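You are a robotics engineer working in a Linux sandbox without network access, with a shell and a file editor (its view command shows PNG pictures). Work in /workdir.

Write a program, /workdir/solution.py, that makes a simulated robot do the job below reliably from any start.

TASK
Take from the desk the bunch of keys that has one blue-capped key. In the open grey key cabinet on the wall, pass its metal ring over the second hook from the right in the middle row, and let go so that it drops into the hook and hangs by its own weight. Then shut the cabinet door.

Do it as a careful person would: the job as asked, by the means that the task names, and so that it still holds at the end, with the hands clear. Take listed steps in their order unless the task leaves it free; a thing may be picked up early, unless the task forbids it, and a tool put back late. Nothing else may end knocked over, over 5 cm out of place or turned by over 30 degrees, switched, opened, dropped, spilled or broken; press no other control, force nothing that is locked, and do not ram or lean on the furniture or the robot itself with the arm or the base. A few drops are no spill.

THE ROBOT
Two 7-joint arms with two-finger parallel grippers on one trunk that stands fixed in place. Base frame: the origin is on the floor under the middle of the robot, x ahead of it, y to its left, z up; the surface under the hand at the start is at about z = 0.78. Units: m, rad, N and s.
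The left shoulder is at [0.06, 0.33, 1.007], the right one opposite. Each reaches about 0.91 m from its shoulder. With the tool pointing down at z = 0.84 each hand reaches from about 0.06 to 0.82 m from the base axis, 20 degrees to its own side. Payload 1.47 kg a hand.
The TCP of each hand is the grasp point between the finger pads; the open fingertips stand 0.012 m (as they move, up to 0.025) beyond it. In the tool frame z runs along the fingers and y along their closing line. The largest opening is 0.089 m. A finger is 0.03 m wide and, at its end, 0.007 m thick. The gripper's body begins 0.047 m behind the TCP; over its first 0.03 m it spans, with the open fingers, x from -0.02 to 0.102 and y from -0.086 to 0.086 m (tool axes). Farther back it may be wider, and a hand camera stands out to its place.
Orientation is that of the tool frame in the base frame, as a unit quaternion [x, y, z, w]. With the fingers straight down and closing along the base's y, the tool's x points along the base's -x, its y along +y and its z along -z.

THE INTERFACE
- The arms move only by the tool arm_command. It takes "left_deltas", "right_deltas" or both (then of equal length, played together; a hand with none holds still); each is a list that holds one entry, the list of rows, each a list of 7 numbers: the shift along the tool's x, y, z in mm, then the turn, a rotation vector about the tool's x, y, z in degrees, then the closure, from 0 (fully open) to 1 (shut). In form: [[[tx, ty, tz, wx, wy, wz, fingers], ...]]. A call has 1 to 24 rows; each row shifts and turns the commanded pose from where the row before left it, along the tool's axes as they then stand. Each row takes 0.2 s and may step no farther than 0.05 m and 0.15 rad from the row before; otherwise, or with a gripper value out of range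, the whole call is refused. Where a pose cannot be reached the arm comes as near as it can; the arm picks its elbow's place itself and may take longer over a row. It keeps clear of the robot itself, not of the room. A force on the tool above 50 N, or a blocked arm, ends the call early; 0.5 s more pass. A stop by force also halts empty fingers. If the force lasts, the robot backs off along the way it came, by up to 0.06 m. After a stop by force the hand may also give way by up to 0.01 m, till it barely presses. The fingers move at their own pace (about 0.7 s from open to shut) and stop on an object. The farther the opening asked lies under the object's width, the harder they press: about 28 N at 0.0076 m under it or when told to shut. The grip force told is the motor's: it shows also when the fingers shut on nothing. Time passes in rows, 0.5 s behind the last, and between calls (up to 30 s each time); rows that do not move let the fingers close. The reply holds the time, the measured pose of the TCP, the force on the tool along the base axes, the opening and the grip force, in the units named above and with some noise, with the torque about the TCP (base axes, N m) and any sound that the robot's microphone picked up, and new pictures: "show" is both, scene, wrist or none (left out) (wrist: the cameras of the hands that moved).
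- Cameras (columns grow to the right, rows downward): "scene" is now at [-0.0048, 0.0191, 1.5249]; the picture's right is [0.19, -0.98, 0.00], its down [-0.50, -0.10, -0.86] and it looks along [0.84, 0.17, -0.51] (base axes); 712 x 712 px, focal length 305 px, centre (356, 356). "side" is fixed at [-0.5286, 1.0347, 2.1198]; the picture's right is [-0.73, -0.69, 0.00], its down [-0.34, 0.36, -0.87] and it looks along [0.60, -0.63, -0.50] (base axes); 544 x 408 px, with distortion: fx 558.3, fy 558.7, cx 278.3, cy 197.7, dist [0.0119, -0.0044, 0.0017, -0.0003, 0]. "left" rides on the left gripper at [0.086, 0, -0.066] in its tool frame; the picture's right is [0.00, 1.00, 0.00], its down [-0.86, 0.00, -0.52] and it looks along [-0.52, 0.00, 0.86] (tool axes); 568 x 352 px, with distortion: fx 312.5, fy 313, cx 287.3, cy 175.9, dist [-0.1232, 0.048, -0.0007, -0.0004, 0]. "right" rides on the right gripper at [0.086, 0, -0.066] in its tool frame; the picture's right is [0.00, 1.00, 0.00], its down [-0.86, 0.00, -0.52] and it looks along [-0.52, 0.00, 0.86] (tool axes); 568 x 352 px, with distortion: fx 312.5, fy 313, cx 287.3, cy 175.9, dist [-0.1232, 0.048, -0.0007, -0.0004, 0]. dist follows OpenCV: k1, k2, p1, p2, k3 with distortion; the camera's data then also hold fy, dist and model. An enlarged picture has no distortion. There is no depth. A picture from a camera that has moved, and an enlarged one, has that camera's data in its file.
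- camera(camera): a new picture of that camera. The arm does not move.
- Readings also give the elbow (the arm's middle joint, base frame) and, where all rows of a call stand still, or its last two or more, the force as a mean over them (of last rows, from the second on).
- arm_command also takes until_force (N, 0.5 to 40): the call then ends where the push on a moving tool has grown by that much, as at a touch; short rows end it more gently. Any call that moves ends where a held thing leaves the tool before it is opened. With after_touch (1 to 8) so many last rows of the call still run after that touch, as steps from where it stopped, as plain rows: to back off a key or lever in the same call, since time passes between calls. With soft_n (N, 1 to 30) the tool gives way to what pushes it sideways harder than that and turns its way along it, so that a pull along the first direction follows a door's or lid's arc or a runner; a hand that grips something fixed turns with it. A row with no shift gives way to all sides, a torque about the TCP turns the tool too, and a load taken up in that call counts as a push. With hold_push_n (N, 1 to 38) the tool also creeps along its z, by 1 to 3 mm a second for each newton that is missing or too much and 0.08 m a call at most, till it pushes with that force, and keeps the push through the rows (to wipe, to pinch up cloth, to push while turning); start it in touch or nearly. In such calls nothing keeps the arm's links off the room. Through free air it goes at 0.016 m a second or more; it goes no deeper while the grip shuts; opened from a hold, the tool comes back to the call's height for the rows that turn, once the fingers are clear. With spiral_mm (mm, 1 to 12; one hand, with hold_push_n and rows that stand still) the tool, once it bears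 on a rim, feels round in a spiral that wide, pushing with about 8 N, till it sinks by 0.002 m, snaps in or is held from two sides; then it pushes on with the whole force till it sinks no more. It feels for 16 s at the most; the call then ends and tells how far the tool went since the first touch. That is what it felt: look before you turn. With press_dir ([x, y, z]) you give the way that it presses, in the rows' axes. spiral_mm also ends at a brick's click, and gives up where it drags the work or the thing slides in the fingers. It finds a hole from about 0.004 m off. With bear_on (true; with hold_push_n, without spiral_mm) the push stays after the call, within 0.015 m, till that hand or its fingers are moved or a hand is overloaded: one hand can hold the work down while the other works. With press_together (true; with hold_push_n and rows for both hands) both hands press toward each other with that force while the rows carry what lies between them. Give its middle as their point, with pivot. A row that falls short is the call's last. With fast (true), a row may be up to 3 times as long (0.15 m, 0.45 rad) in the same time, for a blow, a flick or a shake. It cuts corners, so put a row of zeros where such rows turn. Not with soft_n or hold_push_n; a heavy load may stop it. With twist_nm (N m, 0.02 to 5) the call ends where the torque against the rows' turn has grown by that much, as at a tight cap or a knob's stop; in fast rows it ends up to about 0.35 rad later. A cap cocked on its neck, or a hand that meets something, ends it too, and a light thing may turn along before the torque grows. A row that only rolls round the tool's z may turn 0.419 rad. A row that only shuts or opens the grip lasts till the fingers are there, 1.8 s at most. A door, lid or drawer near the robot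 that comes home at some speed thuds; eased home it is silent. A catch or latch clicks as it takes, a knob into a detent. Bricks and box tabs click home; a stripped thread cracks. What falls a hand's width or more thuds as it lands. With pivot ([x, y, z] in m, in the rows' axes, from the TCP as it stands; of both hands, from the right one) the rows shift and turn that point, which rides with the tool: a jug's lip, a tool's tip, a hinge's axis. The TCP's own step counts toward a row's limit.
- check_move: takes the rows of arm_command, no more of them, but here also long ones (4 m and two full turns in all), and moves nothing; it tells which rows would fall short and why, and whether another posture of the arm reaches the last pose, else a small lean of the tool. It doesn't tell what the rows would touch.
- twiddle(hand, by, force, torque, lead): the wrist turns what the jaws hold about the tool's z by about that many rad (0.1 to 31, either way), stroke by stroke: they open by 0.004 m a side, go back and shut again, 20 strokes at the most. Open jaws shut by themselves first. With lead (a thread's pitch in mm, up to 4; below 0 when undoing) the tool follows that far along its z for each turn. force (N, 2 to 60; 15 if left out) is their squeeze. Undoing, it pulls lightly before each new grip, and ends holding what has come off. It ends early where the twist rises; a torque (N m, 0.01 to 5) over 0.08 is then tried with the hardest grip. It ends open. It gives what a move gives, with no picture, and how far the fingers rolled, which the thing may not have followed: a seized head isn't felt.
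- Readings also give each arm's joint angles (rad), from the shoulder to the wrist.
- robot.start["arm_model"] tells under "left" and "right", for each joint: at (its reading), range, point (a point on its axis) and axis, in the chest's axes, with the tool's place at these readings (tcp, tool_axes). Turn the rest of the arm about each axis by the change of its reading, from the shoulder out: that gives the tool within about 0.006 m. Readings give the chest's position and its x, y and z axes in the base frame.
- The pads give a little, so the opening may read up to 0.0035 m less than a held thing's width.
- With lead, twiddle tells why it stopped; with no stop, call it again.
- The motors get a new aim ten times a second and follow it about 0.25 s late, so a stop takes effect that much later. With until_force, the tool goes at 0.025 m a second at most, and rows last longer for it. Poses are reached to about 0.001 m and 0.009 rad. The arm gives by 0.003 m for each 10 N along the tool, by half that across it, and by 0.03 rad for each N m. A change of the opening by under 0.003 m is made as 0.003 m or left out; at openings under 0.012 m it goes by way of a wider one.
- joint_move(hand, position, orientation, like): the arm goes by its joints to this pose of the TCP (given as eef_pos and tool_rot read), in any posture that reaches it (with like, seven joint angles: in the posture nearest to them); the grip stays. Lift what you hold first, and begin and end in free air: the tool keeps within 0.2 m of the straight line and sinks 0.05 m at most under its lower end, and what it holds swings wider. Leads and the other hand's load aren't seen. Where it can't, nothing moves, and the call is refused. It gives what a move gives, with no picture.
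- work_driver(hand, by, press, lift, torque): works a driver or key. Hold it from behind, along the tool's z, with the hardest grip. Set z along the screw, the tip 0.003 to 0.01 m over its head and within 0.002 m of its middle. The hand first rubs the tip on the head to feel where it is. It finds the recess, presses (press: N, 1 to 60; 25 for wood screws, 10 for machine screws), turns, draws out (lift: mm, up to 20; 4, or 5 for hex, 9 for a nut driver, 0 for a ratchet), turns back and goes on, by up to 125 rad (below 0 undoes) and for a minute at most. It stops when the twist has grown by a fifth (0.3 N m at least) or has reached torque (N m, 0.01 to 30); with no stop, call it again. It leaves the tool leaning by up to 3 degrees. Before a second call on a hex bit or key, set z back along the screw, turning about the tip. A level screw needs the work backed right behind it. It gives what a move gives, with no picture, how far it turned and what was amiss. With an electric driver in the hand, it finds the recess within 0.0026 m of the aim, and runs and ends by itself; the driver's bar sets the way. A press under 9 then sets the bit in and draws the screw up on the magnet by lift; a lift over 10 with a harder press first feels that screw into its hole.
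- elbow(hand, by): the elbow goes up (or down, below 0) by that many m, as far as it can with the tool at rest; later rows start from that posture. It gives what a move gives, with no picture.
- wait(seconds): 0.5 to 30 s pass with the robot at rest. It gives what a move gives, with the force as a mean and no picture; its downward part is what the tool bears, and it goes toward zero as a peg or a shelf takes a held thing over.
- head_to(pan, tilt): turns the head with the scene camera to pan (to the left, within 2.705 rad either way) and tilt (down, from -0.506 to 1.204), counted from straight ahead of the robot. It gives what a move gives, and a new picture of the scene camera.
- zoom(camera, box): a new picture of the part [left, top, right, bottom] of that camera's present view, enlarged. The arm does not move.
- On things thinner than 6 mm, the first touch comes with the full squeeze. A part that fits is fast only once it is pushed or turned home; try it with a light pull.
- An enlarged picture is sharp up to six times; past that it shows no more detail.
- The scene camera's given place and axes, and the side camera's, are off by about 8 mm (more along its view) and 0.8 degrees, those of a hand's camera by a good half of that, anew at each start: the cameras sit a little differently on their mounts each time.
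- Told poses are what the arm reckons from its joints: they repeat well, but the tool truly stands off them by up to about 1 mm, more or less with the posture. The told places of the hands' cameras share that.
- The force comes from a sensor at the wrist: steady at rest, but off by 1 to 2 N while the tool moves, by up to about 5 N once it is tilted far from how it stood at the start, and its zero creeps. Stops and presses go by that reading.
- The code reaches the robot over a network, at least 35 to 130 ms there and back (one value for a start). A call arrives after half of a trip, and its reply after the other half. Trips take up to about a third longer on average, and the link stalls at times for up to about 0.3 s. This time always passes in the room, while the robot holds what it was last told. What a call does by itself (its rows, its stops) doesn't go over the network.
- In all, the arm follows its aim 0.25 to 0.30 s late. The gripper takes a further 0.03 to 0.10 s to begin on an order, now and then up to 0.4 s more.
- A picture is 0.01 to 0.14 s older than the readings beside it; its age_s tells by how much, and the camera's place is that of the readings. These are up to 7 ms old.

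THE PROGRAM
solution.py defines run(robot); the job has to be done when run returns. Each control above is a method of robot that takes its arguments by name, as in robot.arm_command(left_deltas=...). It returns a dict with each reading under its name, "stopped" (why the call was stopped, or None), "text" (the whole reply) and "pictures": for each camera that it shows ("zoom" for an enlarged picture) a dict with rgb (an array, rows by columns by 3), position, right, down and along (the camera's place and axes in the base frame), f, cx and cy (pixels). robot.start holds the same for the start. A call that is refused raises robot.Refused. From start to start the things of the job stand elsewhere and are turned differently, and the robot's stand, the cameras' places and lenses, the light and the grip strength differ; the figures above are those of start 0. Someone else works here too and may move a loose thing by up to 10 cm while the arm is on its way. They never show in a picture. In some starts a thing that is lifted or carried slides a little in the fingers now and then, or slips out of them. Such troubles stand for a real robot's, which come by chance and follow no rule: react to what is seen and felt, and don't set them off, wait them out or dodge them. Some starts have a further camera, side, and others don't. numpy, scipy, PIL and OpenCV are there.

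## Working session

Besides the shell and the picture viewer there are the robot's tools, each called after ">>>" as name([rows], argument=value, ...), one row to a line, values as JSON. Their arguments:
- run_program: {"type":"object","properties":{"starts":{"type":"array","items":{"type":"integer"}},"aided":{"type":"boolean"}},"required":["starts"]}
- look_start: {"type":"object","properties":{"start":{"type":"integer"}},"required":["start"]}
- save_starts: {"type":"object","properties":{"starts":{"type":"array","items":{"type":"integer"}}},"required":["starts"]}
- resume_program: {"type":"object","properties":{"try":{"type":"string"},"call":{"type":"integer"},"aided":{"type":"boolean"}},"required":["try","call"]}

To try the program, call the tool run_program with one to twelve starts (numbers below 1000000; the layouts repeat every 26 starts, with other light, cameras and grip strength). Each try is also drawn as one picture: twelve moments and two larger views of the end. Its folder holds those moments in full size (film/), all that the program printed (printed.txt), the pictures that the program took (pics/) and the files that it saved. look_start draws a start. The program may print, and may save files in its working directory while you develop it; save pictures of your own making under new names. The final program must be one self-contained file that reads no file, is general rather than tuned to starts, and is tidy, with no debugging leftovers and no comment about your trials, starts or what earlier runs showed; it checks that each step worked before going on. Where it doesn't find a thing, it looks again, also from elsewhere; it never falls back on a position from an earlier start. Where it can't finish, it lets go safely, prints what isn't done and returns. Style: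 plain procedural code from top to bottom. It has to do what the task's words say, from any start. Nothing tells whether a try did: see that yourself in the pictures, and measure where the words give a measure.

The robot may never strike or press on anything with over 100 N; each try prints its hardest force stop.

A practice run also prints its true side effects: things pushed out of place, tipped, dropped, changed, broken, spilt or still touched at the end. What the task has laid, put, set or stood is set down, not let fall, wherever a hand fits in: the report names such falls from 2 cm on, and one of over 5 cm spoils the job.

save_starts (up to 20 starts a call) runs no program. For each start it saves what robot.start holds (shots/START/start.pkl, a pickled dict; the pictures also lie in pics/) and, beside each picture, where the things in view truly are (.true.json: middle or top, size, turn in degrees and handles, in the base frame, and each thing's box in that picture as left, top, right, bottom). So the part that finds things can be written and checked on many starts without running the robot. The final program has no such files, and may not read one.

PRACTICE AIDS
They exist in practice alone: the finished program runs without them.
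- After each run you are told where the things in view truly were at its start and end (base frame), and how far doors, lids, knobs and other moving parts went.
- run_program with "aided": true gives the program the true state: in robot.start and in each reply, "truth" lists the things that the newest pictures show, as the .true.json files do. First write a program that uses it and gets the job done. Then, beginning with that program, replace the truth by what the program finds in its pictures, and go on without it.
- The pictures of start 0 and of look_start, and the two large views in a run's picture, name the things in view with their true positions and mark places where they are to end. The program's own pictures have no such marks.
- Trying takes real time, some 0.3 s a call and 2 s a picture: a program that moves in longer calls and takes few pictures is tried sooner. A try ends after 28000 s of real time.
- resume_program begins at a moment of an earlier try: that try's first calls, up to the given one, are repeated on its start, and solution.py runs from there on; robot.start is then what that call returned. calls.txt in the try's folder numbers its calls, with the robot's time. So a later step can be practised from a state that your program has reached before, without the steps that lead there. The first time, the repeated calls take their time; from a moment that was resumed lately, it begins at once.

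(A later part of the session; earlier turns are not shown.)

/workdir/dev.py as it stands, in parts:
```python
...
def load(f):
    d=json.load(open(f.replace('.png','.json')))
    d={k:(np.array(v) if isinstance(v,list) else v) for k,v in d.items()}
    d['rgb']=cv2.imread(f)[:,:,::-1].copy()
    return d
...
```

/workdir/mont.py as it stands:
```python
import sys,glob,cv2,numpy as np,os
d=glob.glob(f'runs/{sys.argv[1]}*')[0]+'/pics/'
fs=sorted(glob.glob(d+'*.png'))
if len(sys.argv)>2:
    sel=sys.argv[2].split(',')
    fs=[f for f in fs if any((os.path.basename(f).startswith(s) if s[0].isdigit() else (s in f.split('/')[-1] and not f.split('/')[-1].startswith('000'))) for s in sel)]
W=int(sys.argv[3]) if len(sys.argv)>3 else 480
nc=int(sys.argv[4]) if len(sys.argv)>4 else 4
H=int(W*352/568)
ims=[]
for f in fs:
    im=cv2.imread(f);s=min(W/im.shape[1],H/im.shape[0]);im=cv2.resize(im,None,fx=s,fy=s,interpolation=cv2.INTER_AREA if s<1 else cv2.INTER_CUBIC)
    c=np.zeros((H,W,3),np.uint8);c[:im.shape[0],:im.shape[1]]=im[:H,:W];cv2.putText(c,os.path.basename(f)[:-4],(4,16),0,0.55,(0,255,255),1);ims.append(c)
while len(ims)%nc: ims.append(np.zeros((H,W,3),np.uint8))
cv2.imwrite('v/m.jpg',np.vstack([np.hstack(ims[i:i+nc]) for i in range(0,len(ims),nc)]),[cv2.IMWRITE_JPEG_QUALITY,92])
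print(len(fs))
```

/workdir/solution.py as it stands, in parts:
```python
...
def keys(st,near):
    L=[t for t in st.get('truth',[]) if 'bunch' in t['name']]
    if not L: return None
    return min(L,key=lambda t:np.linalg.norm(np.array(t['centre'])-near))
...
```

```bash
cd /workdir && sed -n '55,200p' solution.py; cat runs/006_start1/calls.txt | cut -c1-200 | head -60; cat runs/006_start1/pics/024_right.json
```

```text
def brief(st,h='right',tag=''):
    extra=[l for l in st['text'].split('\n') if 'sound' in l or 'heard' in l or 'click' in l or 'thud' in l]
    print('  ',tag,st['time'],st[h+'_eef_pos'],'F',st[h+'_contact_force'],'w',st[h+'_width'],st[h+'_grasp_force'],np.round(st[h+'_joint angles'],2).tolist(),(st['stopped'] or '')[:70],extra)
def keys(st,near):
    L=[t for t in st.get('truth',[]) if 'bunch' in t['name']]
    if not L: return None
    return min(L,key=lambda t:np.linalg.norm(np.array(t['centre'])-near))
def down(az): return frame([0,0,-1],[np.cos(az),np.sin(az),0])
def level(az,el=0): return frame([np.cos(az),np.sin(az),np.tan(el)],[0,0,1])
def path(robot,st,h,poses,g,step=0.04,turn=0.12,**kw):
    p0,R0=pose(st,h);rows=[]
    for p,R in poses:
        rows+=rows_to(p0,R0,np.array(p,float),R,g,step,turn);p0,R0=np.array(p,float),R
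    show=kw.pop('show','none')
    for i in range(0,len(rows),24):
        st=robot.arm_command(**{h+'_deltas':[rows[i:i+24]]},show=show if i+24>=len(rows) else 'none',**kw)
        if st['stopped']: break
    return st
def run(robot):
    st=robot.start; M=st['arm_model']
    T={t['name']:t for t in st['truth']}
    K=np.array(T['bunch of keys']['centre']); H=np.array(T['middle fourth key hook']['top'])
    h='right' if H[1]<0.02 else 'left'; o='left' if h=='right' else 'right'
    s=1 if h=='right' else -1
    D=h+'_deltas'
    def jm(h,p,R,like):
        q,e,er=ik(M[h],p,R,np.array(like),w=0.003,margin=0.2)
        return robot.joint_move(hand=h,position=[float(x) for x in p],orientation=[float(x) for x in Rot.from_matrix(R).as_quat()],like=[float(x) for x in q])
    if h=='left':
        st=move(robot,st,'right',[0.25,-0.5,1.23],down(np.pi),0)
        st=move(robot,st,h,[0.3,0.15,1.1],down(np.pi),0)
    g=0.83
    for attempt in range(4):
        st=robot.camera(camera='scene'); k=keys(st,K)
        K=np.array(k['centre']); yaw=np.radians(k['yaw']+1.5)
        ex=np.array([np.cos(yaw),np.sin(yaw),0]); Rg=down(yaw+np.pi); G=K+0.030*ex
        az=np.arctan2(G[1]+s*0.33,G[0]-0.06)
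        j7=(az-yaw+2*np.pi)%(2*np.pi)-np.pi; j7=(az-(yaw+np.pi)+np.pi)%(2*np.pi)-np.pi
        st=jm(h,np.array([G[0],G[1],0.90]),Rg,[s*az,0,0,2.3,0,0.9,s*j7]); brief(st,h,'hover')
        st=robot.arm_command(**{D:[[[0,0,0,0,0,0,g]]]},show='wrist')
        st=move(robot,st,h,[G[0],G[1],0.825],Rg,g,show='both'); brief(st,h,'low')
        k=keys(st,K)
        if np.linalg.norm(k['centre']-K)>0.003 or k['tilt']>5:
            print('moved',k); st=move(robot,st,h,[G[0],G[1],0.9],Rg,g); continue
        st=move(robot,st,h,[G[0],G[1],0.812],Rg,g)
        st=robot.arm_command(**{D:[[[0,0,1.5,0,0,0,g]]*12]},until_force=3,show='wrist'); brief(st,h,'touch')
        st=robot.arm_command(**{D:[[[0,0,-0.3,0,0,0,g],[0,0,0,0,0,0,1]]]}); brief(st,h,'shut')
        st=robot.arm_command(**{D:[[[0,0,-8,0,0,0,1]]*5]},show='wrist'); brief(st,h,'lift')
        p,R=pose(st,h)
        W=np.array([H[0]-0.40,H[1],0.97])
        az=np.arctan2(W[1]+s*0.33,W[0]-0.06); a0=yaw+np.pi
        q=st[h+'_joint angles']
        a=np.radians(12*s); a1=0.5*(az+a)
        turn=(a1-a0+np.pi)%(2*np.pi)-np.pi
        turn=min((turn,turn+2*np.pi,turn-2*np.pi),key=lambda t:abs(q[6]-s*t))
        P=[(p+(W-p)*u,down(a0+turn*u)) for u in (0.25,0.5,0.75,1)]
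        st=path(robot,st,h,P,1,step=0.03); brief(st,h,'turned')
        if st[h+'_width']<0.003: continue
        Rh=level(a); top=np.array([0.064,0,0.0207])
        at=lambda dx,dz: H+[dx,0,dz]-Rh@top
        st=path(robot,st,h,[(at(-0.17,0),Rh),(at(-0.08,0.013),Rh)],1,step=0.03,show='both'); brief(st,h,'standoff')
        if st[h+'_width']<0.003: 
            st=move(robot,st,h,W,down(a1),g); continue
        break
    print(keys(st,H+[-0.08,0,0]))
    st=move(robot,st,h,at(-0.035,0.013),Rh,1,step=0.02,show='wrist'); brief(st,h,'near')
    robot.zoom(camera=h,box=[287-120,176-150,287+120,176+30])
    st=move(robot,st,h,at(-0.012,0.013),Rh,1,step=0.004,until_force=3,show='wrist'); brief(st,h,'tip')
    st=move(robot,st,h,at(-0.003,0.007),Rh,1,step=0.004,until_force=3,show='wrist'); brief(st,h,'in')
    st=move(robot,st,h,at(-0.003,-0.008),Rh,1,step=0.001,until_force=2,show='wrist'); brief(st,h,'down'); print(at(-0.003,0))
    print(keys(st,H))
    robot.zoom(camera=h,box=[287-120,176-150,287+120,176+30])
    st=robot.arm_command(**{D:[[[0,0,0,0,0,0,g]]*2]},show='wrist'); brief(st,h,'open')
    st=robot.arm_command(**{D:[[[0,0,-5,0,0,0,g]]*6+[[0,0,-20,0,0,0,g]]*2]},show='both'); brief(st,h,'back')
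    print(keys(st,H))
    st=path(robot,st,h,[(at(-0.17,0),Rh),(W+[0,0,0.1],down(a1))],1); brief(st,h,'away')
    if h=='right': st=path(robot,st,h,[([0.3,-0.42,1.1],down(0))],1); brief(st,h,'parked')
    hinge=np.array(T['key cabinet door']['pivot']); h='left'
    def spot(th,r=0.25,off=0.010):
        th=np.radians(th); n=np.array([-np.cos(th),np.sin(th),0]); e=np.array([-np.sin(th),-np.cos(th),0])
        return np.array([hinge[0],hinge[1],1.25])+r*e+off*n
    end=spot(0); aend=np.arctan2(end[1]-0.33,end[0]-0.06)*0.8
    def dp(th,off=0.010):
        R=level(aend+(np.radians(-55)-aend)*min(th/105,1))
        return spot(th,off=off)-R[:,2]*0.025,R
    p,R=dp(105,0.05)
    pre=p+[-0.08,0,-0.12]
    p0,R0=pose(st,h)
    st=move(robot,st,h,[min(p0[0],0.3),p0[1],1.07],R0,1); brief(st,h,'lower')
    st=jm(h,pre,R,[-0.6,-0.3,0,2.2,0,0,0]); brief(st,h,'pre')
    st=move(robot,st,h,p,R,1,show='both'); brief(st,h,'by door')
    for a_,b_ in ((105,70),(70,35),(35,6)):
        st=path(robot,st,h,[dp(t) for t in np.linspace(a_,b_,11)],1,step=0.02,show='both'); brief(st,h,'arc'); print([t['now'] for t in st['truth'] if t['name']=='key cabinet door'])
    for F in (3,8,15,25):
        st=path(robot,st,h,[dp(0,-0.015)],1,step=0.002,until_force=F,show='both'); brief(st,h,'press');print([t['now'] for t in st['truth'] if t['name']=='key cabinet door'],dp(0,0)[0])
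    print(st['text'])
    st=path(robot,st,h,[dp(0,0.03),dp(0,0.15)],1,step=0.02,show='both'); brief(st,h,'off');print([t['now'] for t in st['truth'] if t['name']=='key cabinet door'])
1 0.1 s camera
2 2.3 s joint_move
3 3.7 s arm_command
4 4.8 s arm_command
5 5.7 s arm_command
6 7.7 s arm_command
7 8.9 s arm_command
8 10.6 s arm_command
9 15.3 s arm_command
10 17.9 s arm_command
11 20.4 s arm_command
12 20.5 s camera
13 22.8 s joint_move
14 23.6 s arm_command
15 24.9 s arm_command
16 25.8 s arm_command
17 27.9 s arm_command
18 29.2 s arm_command
19 30.9 s arm_command
20 33.9 s arm_command
21 38.4 s arm_command
22 39.6 s arm_command
23 39.8 s zoom
24 41.6 s arm_command
25 42.7 s arm_command
26 43.9 s arm_command
27 44.0 s zoom
28 45.2 s arm_command
29 47.5 s arm_command
30 51.7 s arm_command
31 55.2 s arm_command
32 57.0 s arm_command
33 59.8 s joint_move
34 61.4 s arm_command
35 64.7 s arm_command
36 68.3 s arm_command
37 71.3 s arm_command
38 75.7 s arm_command
39 77.0 s arm_command
40 78.5 s arm_command
41 80.4 s arm_command
42 83.7 s arm_command
{"position": [0.6457, -0.0715, 1.4229], "right": [0.2039, -0.979, 0.0009], "down": [-0.5035, -0.1057, -0.8575], "along": [0.8396, 0.1744, -0.5144], "f": 312.5, "cx": 287.3, "cy": 175.9, "fy": 313.0, "dist": [-0.1232, 0.048, -0.0007, -0.0004, 0], "model": "radial", "age_s": 0.031}
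```

View /workdir/start0/pics/000_scene.png

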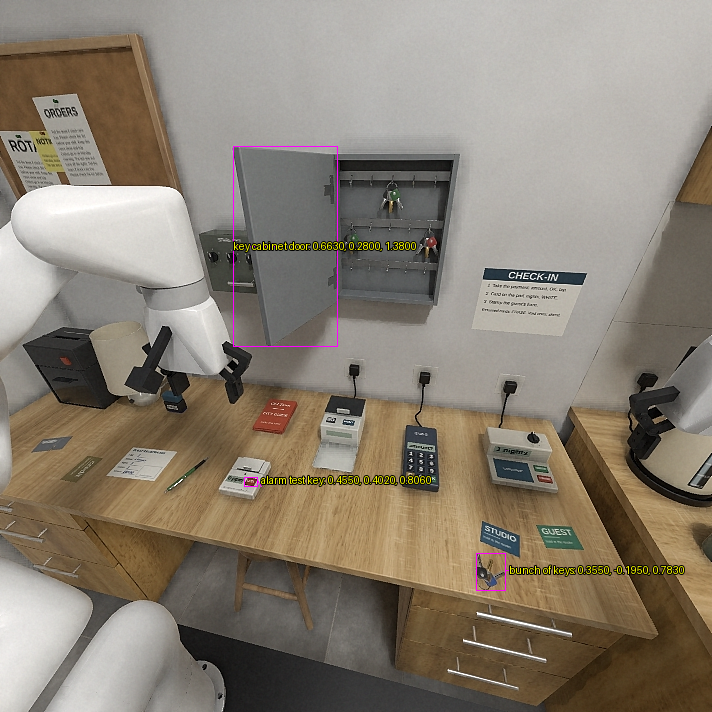

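```bash
cd /workdir && python3 mont.py 006_start1 right,zoom 426 4; ls shots/1 shots/1/pics; cat shots/1/pics/000_scene.true.json | head -c 3000
```

```text
18
shots/1:
pics
start.pkl

shots/1/pics:
000_left.json
000_left.png
000_left.true.json
000_right.json
000_right.png
000_right.true.json
000_scene.json
000_scene.png
000_scene.true.json
000_side.json
000_side.png
000_side.true.json
{"time_s": 0.0, "things": [{"name": "bunch of keys", "centre": [0.289, -0.099, 0.783], "size": [0.07, 0.064, 0.007], "yaw": -39.0, "tilt": 0, "foot_top_z": [0.78, 0.787], "box": [410, 549, 440, 586]}, {"name": "middle fourth key hook", "top": [0.766, -0.053, 1.388], "size": [0.006, 0.009], "yaw": -90.0}, {"name": "key cabinet door", "centre": [0.563, 0.18, 1.38], "handles": [[0.472, 0.238, 1.344]], "moves": "turns", "axis": [0.0, 0.0, -1.0], "pivot": [0.71, 0.149, 1.38], "now": 105.0, "shut_open": [0.0, 105.0], "box": [221, 143, 340, 375]}, {"name": "right code wheel", "centre": [0.713, 0.39, 1.308], "handles": [[0.708, 0.39, 1.308]], "moves": "turns", "axis": [1.0, 0.0, 0.0], "pivot": [0.72, 0.39, 1.308], "now": 0.0, "shut_open": [0.0, 300.0], "box": [239, 268, 250, 280]}, {"name": "middle code wheel", "centre": [0.713, 0.45, 1.308], "handles": [[0.708, 0.45, 1.308]], "moves": "turns", "axis": [1.0, 0.0, 0.0], "pivot": [0.72, 0.45, 1.308], "now": 0.0, "shut_open": [0.0, 300.0], "box": [218, 267, 229, 279]}, {"name": "key safe door", "centre": [0.723, 0.449, 1.283], "handles": [[0.687, 0.42, 1.24]], "moves": "turns", "axis": [0.0, 0.0, -1.0], "pivot": [0.722, 0.545, 1.2], "now": 0.0, "shut_open": [0.0, 110.0], "box": [185, 247, 257, 310]}, {"name": "alarm test key", "centre": [0.355, 0.302, 0.806], "handles": [[0.355, 0.302, 0.808]], "moves": "slides", "axis": [0.0, 0.0, -1.0], "now": -0.0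, "shut_open": [0.0, 0.002], "box": [252, 510, 266, 520]}, {"name": "alarm battery flap", "centre": [0.407, 0.33, 0.805], "handles": [[0.392, 0.33, 0.812]], "moves": "turns", "axis": [0.0, 1.0, 0.0], "pivot": [0.431, 0.33, 0.804], "now": -0.0, "shut_open": [0.0, 110.0], "box": [243, 485, 272, 502]}, {"name": "left code wheel", "centre": [0.713, 0.51, 1.308], "handles": [[0.708, 0.51, 1.308]], "moves": "turns", "axis": [1.0, 0.0, 0.0], "pivot": [0.72, 0.51, 1.308], "now": 0.0, "shut_open": [0.0, 300.0], "box": [197, 267, 208, 279]}, {"name": "carbon monoxide alarm", "centre": [0.375, 0.33, 0.792], "size": [0.1, 0.11, 0.024], "yaw": -90.0, "tilt": 0, "foot_top_z": [0.78, 0.804], "box": [224, 486, 279, 535]}, {"name": "alkaline battery", "centre": [0.399, 0.328, 0.791], "size": [0.05, 0.014, 0.014], "yaw": -90.0, "tilt": 0, "foot_top_z": [0.784, 0.798]}, {"name": "key card", "centre": [0.34, -0.34, 0.781], "size": [0.086, 0.054, 0.001], "yaw": -104.0, "tilt": 0, "foot_top_z": [0.78, 0.781], "box": [506, 539, 551, 579]}]}
```

View /workdir/v/m.jpg

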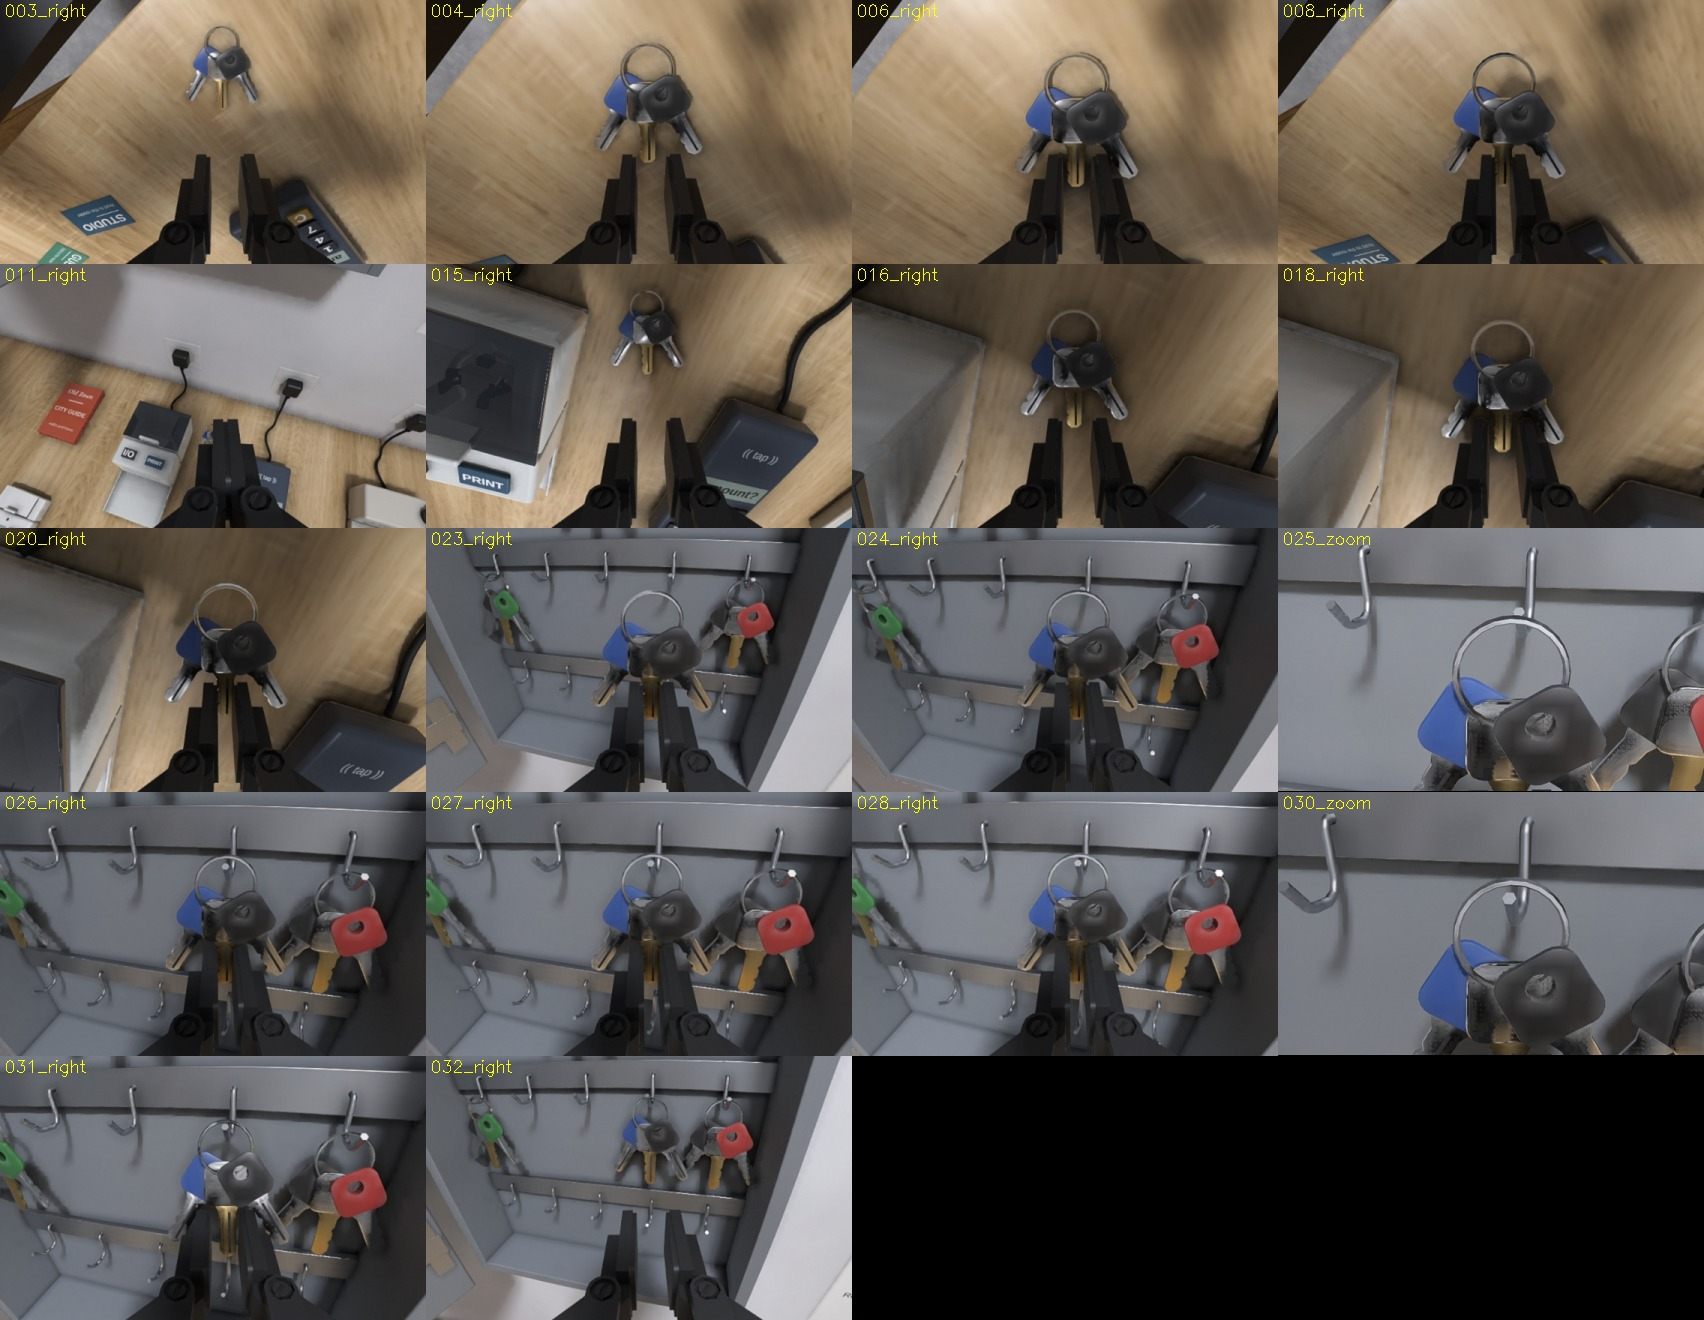

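```bash
cd /workdir && cut -c1-200 runs/006_start0/printed.txt | grep -v "^{" | head -50; cut -c1-200 runs/006_start1/printed.txt | grep -v "^{" | head -50; python3 -c "
import pickle,numpy as np
s=pickle.load(open('shots/1/start.pkl','rb'));print(s.keys())
for h in ('left','right'):
  print(h)
  for k,v in s['arm_model'][h].items(): print(k,np.round(v,3).tolist())
import json
for i in range(13):
  t={x['name']:x for x in json.load(open(f'shots/{i}/pics/000_scene.true.json'))['things']}
  s=pickle.load(open(f'shots/{i}/start.pkl','rb'))
  print(i,t['middle fourth key hook']['top'],t['bunch of keys']['centre'],t['bunch of keys']['yaw'],s['head pan, tilt'],list(s['pictures']),s['left_eef_pos'],s['right_eef_pos'],s['right_tool_rot'])
"
```

```text
   hover 6.1 [0.3817, -0.2086, 0.8993] F [0.5, 0.2, 0.3] w 0.0887 0.2 [1.02, 0.6, 0.02, 1.4, -0.02, 1.14, -2.58]  []
   low 9.3 [0.3824, -0.2099, 0.8268] F [0.0, 0.2, 0.0] w 0.0148 0.0 [1.0, 0.68, 0.04, 1.49, -0.03, 0.97, -2.57]  []
   touch 12.0 [0.3812, -0.2091, 0.8056] F [0.0, 0.5, 0.7] w 0.0148 0.1 [1.0, 0.71, 0.05, 1.5, -0.04, 0.94, -2.57] stopped in row 7 (left hand): the force on the tool changed by as much []
   shut 14.1 [0.3807, -0.2085, 0.8056] F [0.3, -0.4, 1.4] w 0.0087 28.4 [1.0, 0.71, 0.05, 1.5, -0.04, 0.94, -2.57]  []
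   lift 15.7 [0.3803, -0.2085, 0.8443] F [-0.2, 0.0, -0.5] w 0.0087 28.2 [0.99, 0.65, 0.06, 1.48, -0.04, 1.02, -2.57]  []
   turned 22.5 [0.4649, 0.0486, 0.9712] F [0.1, 0.2, -0.4] w 0.0087 27.8 [1.03, 0.08, -0.43, 1.94, 0.04, 1.12, 0.18]  []
   standoff 27.5 [0.7655, 0.0502, 1.3368] F [-0.5, -3.0, -0.4] w 0.0087 28.0 [0.58, 0.42, -0.41, 1.18, -1.34, -0.01, 1.5]  []
   near 28.8 [0.8109, 0.0522, 1.3375] F [0.2, -2.7, -0.6] w 0.0087 28.0 [0.39, 0.59, -0.17, 0.97, -1.03, 0.05, 1.13]  []
   tip 30.7 [0.8337, 0.0505, 1.3364] F [-0.7, -3.2, -0.6] w 0.0087 27.9 [0.31, 0.73, -0.04, 0.78, -0.91, 0.1, 0.93]  []
   in 31.9 [0.8426, 0.0516, 1.331] F [-0.5, -3.1, -0.7] w 0.0087 28.1 [0.3, 0.78, 0.01, 0.71, -0.87, 0.13, 0.87]  []
STOP stopped in row 7 (left hand): the force on the tool changed by as much as was asked; the commanded pose now lies on the row's line, as far along as the tool got
   down 33.9 [0.8425, 0.052, 1.3287] F [-0.3, -2.9, 0.0] w 0.0087 27.6 [0.3, 0.77, -0.01, 0.73, -0.88, 0.12, 0.89] stopped in row 7 (left hand): the force on the tool changed by as much []
[0.84275234 0.05130377 1.324     ]
   open 36.0 [0.8438, 0.051, 1.3273] F [-0.5, -3.0, -0.3] w 0.0148 0.1 [0.3, 0.78, 0.01, 0.72, -0.87, 0.12, 0.87]  []
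   back 38.3 [0.775, 0.0663, 1.328] F [-0.7, -3.4, -0.1] w 0.0148 0.1 [0.61, 0.44, -0.52, 1.19, -1.3, -0.08, 1.52]  []
   away 42.4 [0.4656, 0.047, 1.0703] F [0.2, 0.4, -0.3] w 0.0 22.2 [1.24, 0.07, -0.65, 1.68, 0.04, 1.41, 0.18]  []
   lower 44.0 [0.3001, 0.0477, 1.0699] F [0.3, 0.1, -0.3] w 0.0 22.1 [1.38, -0.4, -0.41, 2.11, -0.16, 1.42, 0.62]  []
   pre 47.5 [0.4867, 0.3831, 1.13] F [1.6, -2.3, -0.5] w 0.0 22.5 [0.9, -1.19, -1.21, 2.47, 0.62, 0.7, -1.71]  []
   by door 48.9 [0.5683, 0.3814, 1.2503] F [1.6, -1.9, -0.7] w 0.0 23.1 [1.2, -1.0, -1.17, 2.06, 0.65, 0.72, -1.52]  []
   arc 51.9 [0.5533, 0.1904, 1.2503] F [0.8, -2.7, -0.6] w 0.0 23.1 [1.54, -1.02, -0.85, 2.38, 0.91, -0.23, -1.6]  []
[69.8]
   arc 54.8 [0.6371, 0.0634, 1.2493] F [0.4, -2.7, -0.1] w 0.0 22.8 [2.34, -0.84, -1.27, 2.01, 0.69, -0.76, -1.44]  []
[36.2]
   arc 57.6 [0.7505, 0.0103, 1.2502] F [-0.1, -3.4, -0.5] w 0.0 22.4 [3.0, -0.83, -1.8, 1.33, 0.78, -0.72, -1.57]  ['heard: click']
[-0.0]
   press 64.0 [0.7827, 0.0224, 1.2459] F [-0.1, -3.2, -0.2] w 0.0 22.1 [3.06, -0.99, -1.65, 1.13, 0.76, -0.74, -1.82]  []
[-0.0] [0.78640196 0.00725424 1.25      ]
   press 67.3 [0.786, 0.0252, 1.2453] F [-2.8, -2.7, -0.5] w 0.0 22.0 [3.06, -1.0, -1.65, 1.12, 0.75, -0.73, -1.82]  []
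[-0.0] [0.78640196 0.00725424 1.25      ]
   press 70.5 [0.7861, 0.0254, 1.2453] F [-9.9, -3.9, 0.2] w 0.0 22.9 [3.05, -0.99, -1.65, 1.13, 0.75, -0.72, -1.82]  []
[-0.0] [0.78640196 0.00725424 1.25      ]
   press 73.8 [0.7861, 0.0255, 1.2453] F [-16.5, -5.8, -0.3] w 0.0 22.4 [3.05, -0.99, -1.65, 1.13, 0.76, -0.71, -1.82]  []
[-0.0] [0.78640196 0.00725424 1.25      ]
time: 73.8
left_eef_pos: [0.7861, 0.0255, 1.2453]
left_tool_rot: [0.695, -0.123, 0.696, 0.133]
left_contact_force: [-16.5, -5.8, -0.3]
left_wrist_torque: [-0.05, 0.1, 0.32]
left_width: 0.0
left_grasp_force: 22.4
left_joint angles: [3.047, -0.991, -1.651, 1.129, 0.759, -0.712, -1.82]
left_elbow: [0.3111, 0.3011, 1.1642]
right_eef_pos: [0.2492, -0.5, 1.23]
right_tool_rot: [0.0, 1.0, 0.0, 0.0]
right_contact_force: [-0.2, 0.1, -0.1]
right_wrist_torque: [-0.01, -0.04, 0.0]
right_width: 0.0887
right_grasp_force: 0.0
right_joint angles: [1.11, -1.065, -0.503, 1.672, -0.648, 2.365, -2.786]
right_elbow: [-0.021, -0.5509, 1.1891]
   hover 2.3 [0.3125, -0.1172, 0.8998] F [0.3, 0.7, -0.4] w 0.0889 0.0 [0.71, -0.38, -0.0, 2.62, -0.0, 0.91, -1.78]  []
   low 4.8 [0.3135, -0.117, 0.8252] F [0.4, 0.4, 0.1] w 0.0148 0.1 [0.71, -0.21, -0.01, 2.73, 0.0, 0.62, -1.79]  []
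   touch 7.7 [0.3129, -0.1171, 0.8049] F [0.6, 0.3, 0.2] w 0.0148 0.3 [0.7, -0.14, -0.01, 2.74, -0.0, 0.55, -1.78] stopped in row 7 (right hand): the force on the tool changed by as muc []
   shut 8.9 [0.3128, -0.1172, 0.8049] F [0.5, -0.1, 0.0] w 0.0087 26.4 [0.7, -0.14, -0.0, 2.74, -0.0, 0.55, -1.78]  []
   lift 10.6 [0.3127, -0.1177, 0.8456] F [-0.1, 0.5, -0.9] w 0.0087 26.8 [0.7, -0.26, -0.0, 2.7, -0.0, 0.7, -1.78]  []
   turned 15.3 [0.3665, -0.0532, 0.9693] F [0.5, 0.2, -0.1] w 0.0084 26.8 [0.46, -0.2, 0.26, 2.24, 0.06, 1.09, 0.22]  []
   standoff 17.9 [0.5089, -0.0545, 1.2106] F [0.4, 0.7, 0.3] w 0.0 22.3 [0.12, -0.46, 0.39, 2.27, -0.38, 0.28, 0.56] stopped in row 10 (right hand): the held thing left the tool; the comm ['heard: thu
   hover 22.8 [0.6491, -0.0191, 0.8999] F [0.1, 0.5, 0.3] w 0.0148 0.1 [0.46, 0.77, 0.04, 1.13, -0.02, 1.25, 0.14]  []
   low 24.9 [0.6491, -0.02, 0.8255] F [0.2, 0.3, -0.4] w 0.0148 0.0 [0.46, 0.83, 0.04, 1.23, -0.03, 1.08, 0.14]  []
   touch 27.9 [0.6491, -0.0192, 0.8049] F [0.0, 0.4, 0.4] w 0.0148 0.1 [0.46, 0.86, 0.04, 1.25, -0.03, 1.04, 0.14] stopped in row 8 (right hand): the force on the tool changed by as muc []
   shut 29.2 [0.6491, -0.0192, 0.8049] F [0.4, 0.4, 0.1] w 0.0087 26.7 [0.46, 0.86, 0.04, 1.25, -0.03, 1.03, 0.14]  []
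   lift 30.9 [0.6489, -0.0195, 0.8453] F [0.2, 0.4, -0.4] w 0.0084 27.0 [0.46, 0.81, 0.04, 1.22, -0.03, 1.12, 0.14]  []
   turned 33.9 [0.3645, -0.0536, 0.9675] F [0.0, 0.4, -1.0] w 0.0084 27.1 [0.57, -0.19, 0.16, 2.24, 0.04, 1.09, 0.24]  []
   standoff 38.4 [0.6648, -0.0568, 1.3397] F [0.2, 0.0, 0.0] w 0.0084 26.8 [-1.39, -0.45, 1.44, 1.76, -0.64, -0.26, 1.08]  []
   near 39.6 [0.7109, -0.0583, 1.3379] F [0.2, 0.5, 0.3] w 0.0084 27.6 [-1.75, -0.44, 1.79, 1.59, -0.63, -0.24, 1.05]  []
   tip 41.6 [0.7341, -0.057, 1.3376] F [-0.1, 1.2, 2.6] w 0.0084 27.3 [-1.96, -0.44, 2.0, 1.49, -0.64, -0.2, 1.03]  []
STOP stopped in row 2 (right hand): the force on the tool changed by as much as was asked; the commanded pose now lies on the row's line, as far along as the tool got
   in 42.7 [0.7343, -0.057, 1.3362] F [0.3, 0.3, 0.0] w 0.0084 26.6 [-1.96, -0.44, 2.01, 1.49, -0.64, -0.19, 1.02] stopped in row 2 (right hand): the force on the tool changed by as muc []
STOP stopped in row 2 (right hand): the force on the tool changed by as much as was asked; the commanded pose now lies on the row's line, as far along as the tool got
   down 43.9 [0.7342, -0.0567, 1.3362] F [0.2, 0.5, -0.6] w 0.0087 27.3 [-1.96, -0.44, 2.01, 1.49, -0.64, -0.2, 1.02] stopped in row 2 (right hand): the force on the tool changed by as muc []
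[ 0.74275234 -0.05730377  1.324     ]
   open 45.2 [0.733, -0.0572, 1.3362] F [0.5, -0.1, -0.2] w 0.0148 0.1 [-1.96, -0.44, 2.0, 1.5, -0.64, -0.2, 1.02]  []
   back 47.5 [0.6645, -0.0717, 1.336] F [0.2, 0.0, 0.1] w 0.0148 0.1 [-1.36, -0.43, 1.41, 1.8, -0.62, -0.28, 1.03]  []
   away 51.7 [0.3669, -0.0533, 1.0696] F [0.1, 0.2, -0.1] w 0.0 21.5 [0.53, -0.23, 0.18, 1.98, 0.04, 1.38, 0.22]  []
   parked 55.2 [0.3002, -0.4187, 1.0993] F [0.2, 0.3, 0.0] w 0.0 21.7 [0.21, -0.81, -0.33, 2.28, -0.24, 1.65, -0.04]  []
   lower 57.0 [0.2998, 0.3295, 1.0691] F [0.0, 0.2, -0.3] w 0.0 21.9 [1.37, -1.27, -0.61, 2.34, -0.62, 1.94, -2.22]  []
   pre 59.8 [0.3871, 0.282, 1.1302] F [-0.7, -0.6, 1.0] w 0.0 21.1 [0.39, -1.2, -0.76, 2.87, 1.04, 0.77, -1.82]  []
   by door 61.4 [0.4676, 0.2828, 1.2497] F [-0.6, -0.3, 0.8] w 0.0 22.3 [0.67, -0.91, -0.7, 2.44, 1.12, 0.73, -1.69]  []
   arc 64.7 [0.4544, 0.0911, 1.2501] F [-0.6, -0.3, 0.7] w 0.0 22.1 [0.68, -0.68, -0.09, 2.39, 2.17, 0.23, -2.23]  []
[71.4]
   arc 68.3 [0.538, -0.0349, 1.2489] F [-0.8, 0.0, 1.0] w 0.0 22.1 [-0.17, -0.24, 0.78, 1.9, 2.91, 0.17, -2.74]  []
[36.0]
   arc 71.3 [0.6517, -0.0865, 1.2505] F [-1.2, -0.3, 1.1] w 0.0 22.2 [-1.56, -0.56, 1.96, 1.4, 2.72, 0.1, -2.21]  ['heard: click']
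[-0.0]
   press 75.7 [0.6857, -0.0892, 1.2506] F [-1.0, -0.3, 1.1] w 0.0 22.4 [-1.76, -0.63, 2.12, 1.24, 2.6, 0.05, -2.07] stopped in row 19 (left hand): the force on the tool changed by as muc []
[-0.0] [ 0.68775786 -0.08958565  1.25      ]
   press 77.0 [0.6859, -0.0893, 1.2506] F [-1.0, -0.2, 1.3] w 0.0 22.0 [-1.76, -0.63, 2.11, 1.24, 2.59, 0.05, -2.06] stopped in row 3 (left hand): the force on the tool changed by as much []
[-0.0] [ 0.68775786 -0.08958565  1.25      ]
   press 78.5 [0.686, -0.0891, 1.2506] F [-3.7, 0.3, 1.1] w 0.0 22.4 [-1.76, -0.63, 2.11, 1.24, 2.58, 0.05, -2.05] stopped in row 4 (left hand): the force on the tool changed by as much []
[-0.0] [ 0.68775786 -0.08958565  1.25      ]
   press 80.4 [0.6858, -0.0897, 1.25] F [-4.2, 1.4, 1.2] w 0.0 22.2 [-1.75, -0.65, 2.1, 1.23, 2.58, 0.04, -2.03] stopped in row 6 (left hand): the force on the tool changed by as much []
[-0.0] [ 0.68775786 -0.08958565  1.25      ]
time: 80.4
left_eef_pos: [0.6858, -0.0897, 1.25]
left_tool_rot: [0.687, -0.167, 0.687, 0.166]
left_contact_force: [-4.2, 1.4, 1.2]
left_wrist_torque: [0.1, 0.07, 0.06]
left_width: 0.0
left_grasp_force: 22.2
left_joint angles: [-1.754, -0.648, 2.1, 1.23, 2.576, 0.042, -2.033]
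dict_keys(['stopped', 'text', 'time', 'left_eef_pos', 'left_tool_rot', 'left_contact_force', 'left_wrist_torque', 'left_width', 'left_grasp_force', 'left_joint angles', 'left_elbow', 'right_eef_pos', 'right_tool_rot', 'right_contact_force', 'right_wrist_torque', 'right_width', 'right_grasp_force', 'right_joint angles', 'right_elbow', 'chest position', 'chest axes', 'head pan, tilt', 'pictures', 'arm_model'])
left
at [1.52, -0.894, -0.569, 1.691, -0.538, 2.183, -2.335]
range [[-3.054, 3.054], [-2.025, 2.059], [-3.054, 3.054], [-0.052, 3.159], [-3.054, 3.054], [-1.658, 3.107], [-3.054, 3.054]]
point [[0.06, 0.33, 0.0], [0.06, 0.33, 0.0], [0.048, 0.558, 0.184], [0.078, 0.532, 0.218], [0.274, 0.385, 0.47], [0.274, 0.385, 0.47], [0.327, 0.33, 0.373]]
axis [[0.0, 0.0, -1.0], [0.999, 0.051, 0.0], [0.04, -0.779, -0.626], [0.824, 0.38, -0.42], [-0.566, 0.589, -0.577], [0.722, 0.692, -0.002], [-0.001, 0.003, 1.0]]Traceback (most recent call last):
  File "<string>", line 6, in <module>
    for k,v in s['arm_model'][h].items(): print(k,np.round(v,3).tolist())
                                                  ~~~~~~~~^^^^^
    return _wrapfunc(a, 'round', decimals=decimals, out=out)
    return _wrapit(obj, method, *args, **kwds)
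    result = getattr(arr, method)(*args, **kwds)
numpy._core._exceptions._UFuncOutputCastingError: Cannot cast ufunc 'multiply' output from dtype('float64') to dtype('bool') with casting rule 'same_kind'
```

```bash
cd /workdir && python3 -c "
import pickle,numpy as np
s=pickle.load(open('shots/1/start.pkl','rb'))
for h in ('left','right'):
  print(h)
  for k,v in s['arm_model'][h].items(): print(k,v)
import json
for i in range(13):
  t={x['name']:x for x in json.load(open(f'shots/{i}/pics/000_scene.true.json'))['things']}
  s=pickle.load(open(f'shots/{i}/start.pkl','rb'))
  print(i,t['middle fourth key hook']['top'],t['bunch of keys']['centre'],t['bunch of keys']['yaw'],s['head pan, tilt'],list(s['pictures']),s['left_eef_pos'],s['right_eef_pos'],s['right_tool_rot'])
"
python3 - <<'E'
import cv2,numpy as np
ims=[cv2.resize(cv2.imread(f'/workdir/shots/{i}/pics/000_scene.png'),(470,470),interpolation=cv2.INTER_AREA) for i in range(1,13)]
cv2.imwrite('/workdir/v/m.jpg',np.vstack([np.hstack(ims[i:i+4]) for i in (0,4,8)]))
E
```

```text
left
at [1.51983, -0.89396, -0.56933, 1.69122, -0.53843, 2.18288, -2.33473]
range [[-3.05433, 3.05433], [-2.02458, 2.05949], [-3.05433, 3.05433], [-0.05236, 3.15905], [-3.05433, 3.05433], [-1.65806, 3.10669], [-3.05433, 3.05433]]
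point [[0.06, 0.33, 0.0], [0.06, 0.33, 0.0], [0.0484, 0.5581, 0.1835], [0.0781, 0.5319, 0.218], [0.2741, 0.3853, 0.4698], [0.2741, 0.3853, 0.4698], [0.3267, 0.3302, 0.373]]
axis [[0.0, 0.0, -1.0], [0.9987, 0.0509, 0.0], [0.0397, -0.7786, -0.6263], [0.824, 0.38, -0.4203], [-0.5659, 0.5893, -0.5767], [0.722, 0.6919, -0.0016], [-0.0006, 0.0029, 1.0]]
slides [False, False, False, False, False, False, False]
tcp [0.3268, 0.3298, 0.2232]
tool_axes [[-1.0, -0.0002, -0.0006], [-0.0002, 1.0, -0.0029], [0.0006, -0.0029, -1.0]]
right
at [1.054, -0.7011, -0.4969, 1.73154, -0.34976, 2.02458, -2.63807]
range [[-3.05433, 3.05433], [-2.02458, 2.05949], [-3.05433, 3.05433], [-0.05236, 3.15905], [-3.05433, 3.05433], [-1.65806, 3.10669], [-3.05433, 3.05433]]
point [[0.06, -0.33, 0.0], [0.06, -0.33, 0.0], [-0.0334, -0.4943, 0.2239], [0.0058, -0.476, 0.2536], [0.2605, -0.3661, 0.469], [0.2605, -0.3661, 0.469], [0.327, -0.3296, 0.3719]]
axis [[0.0, 0.0, 1.0], [-0.8694, 0.4941, 0.0], [-0.3188, -0.5609, 0.7641], [-0.5843, 0.751, 0.3075], [0.7877, 0.4337, 0.4375], [-0.482, 0.8762, -0.0007], [-0.0005, -0.0011, -1.0]]
slides [False, False, False, False, False, False, False]
tcp [0.3269, -0.3297, 0.2221]
tool_axes [[-1.0, 0.0006, 0.0005], [0.0006, 1.0, -0.0011], [-0.0005, -0.0011, -1.0]]
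0 [0.866, 0.047, 1.388] [0.355, -0.195, 0.783] -29.0 [0.194, 0.539] ['scene', 'right', 'left', 'side'] [0.3269, 0.3307, 1.2289] [0.3268, -0.3301, 1.2293] [0.0, 1.0, 0.0, 0.0]
1 [0.766, -0.053, 1.388] [0.289, -0.099, 0.783] -39.0 [0.124, 0.562] ['scene', 'right', 'left', 'side'] [0.3268, 0.3298, 1.2304] [0.3268, -0.3297, 1.229] [0.0, 1.0, -0.001, 0.0]
2 [0.766, -0.053, 1.388] [0.261, -0.058, 0.783] -83.0 [0.183, 0.562] ['scene', 'right', 'left', 'side'] [0.3271, 0.3302, 1.229] [0.3268, -0.3296, 1.2295] [-0.001, 1.0, 0.0, 0.0]
3 [0.816, -0.003, 1.388] [0.371, 0.006, 0.783] 103.0 [0.222, 0.508] ['scene', 'right', 'left', 'side'] [0.3275, 0.3305, 1.2296] [0.327, -0.3301, 1.229] [0.0, 1.0, 0.0, 0.0]
4 [0.766, -0.003, 1.388] [0.254, -0.012, 0.783] -122.0 [0.211, 0.581] ['scene', 'right', 'left', 'side'] [0.3271, 0.3303, 1.2293] [0.3269, -0.3301, 1.2295] [0.0, 1.0, 0.0, 0.0]
5 [0.816, 0.047, 1.388] [0.311, -0.211, 0.783] 104.0 [0.243, 0.569] ['scene', 'right', 'left', 'side'] [0.3273, 0.3305, 1.2294] [0.3269, -0.3299, 1.2291] [0.0, 1.0, -0.001, 0.0]
6 [0.816, 0.047, 1.388] [0.369, 0.032, 0.783] 19.0 [0.358, 0.517] ['scene', 'right', 'left', 'side'] [0.3271, 0.3301, 1.2295] [0.3266, -0.3298, 1.2299] [-0.001, 1.0, 0.002, 0.001]
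7 [0.816, -0.103, 1.388] [0.298, -0.085, 0.783] -179.0 [0.171, 0.564] ['scene', 'right', 'left', 'side'] [0.3268, 0.3303, 1.2292] [0.3269, -0.3301, 1.2296] [0.0, 1.0, 0.0, 0.0]
8 [0.766, -0.053, 1.388] [0.343, 0.015, 0.783] 148.0 [0.126, 0.539] ['scene', 'right', 'left', 'side'] [0.3271, 0.3304, 1.2296] [0.3272, -0.3299, 1.2294] [0.001, 1.0, 0.0, 0.0]
9 [0.766, -0.053, 1.388] [0.373, -0.129, 0.783] 107.0 [0.188, 0.529] ['scene', 'right', 'left', 'side'] [0.3276, 0.3306, 1.2296] [0.327, -0.3302, 1.2294] [0.0, 1.0, 0.0, 0.0]
10 [0.766, -0.153, 1.388] [0.369, -0.194, 0.783] 160.0 [0.157, 0.518] ['scene', 'right', 'left', 'side'] [0.3269, 0.3305, 1.2295] [0.327, -0.3301, 1.2294] [0.0, 1.0, 0.0, 0.0]
11 [0.766, -0.153, 1.388] [0.387, -0.125, 0.783] 72.0 [0.042, 0.482] ['scene', 'right', 'left', 'side'] [0.3271, 0.3304, 1.2294] [0.3273, -0.3304, 1.229] [0.0, 1.0, -0.001, -0.001]
12 [0.766, -0.053, 1.388] [0.286, 0.033, 0.783] -60.0 [0.232, 0.543] ['scene', 'right', 'left', 'side'] [0.3267, 0.3312, 1.2295] [0.3273, -0.3301, 1.2292] [-0.001, 1.0, -0.001, 0.0]
```

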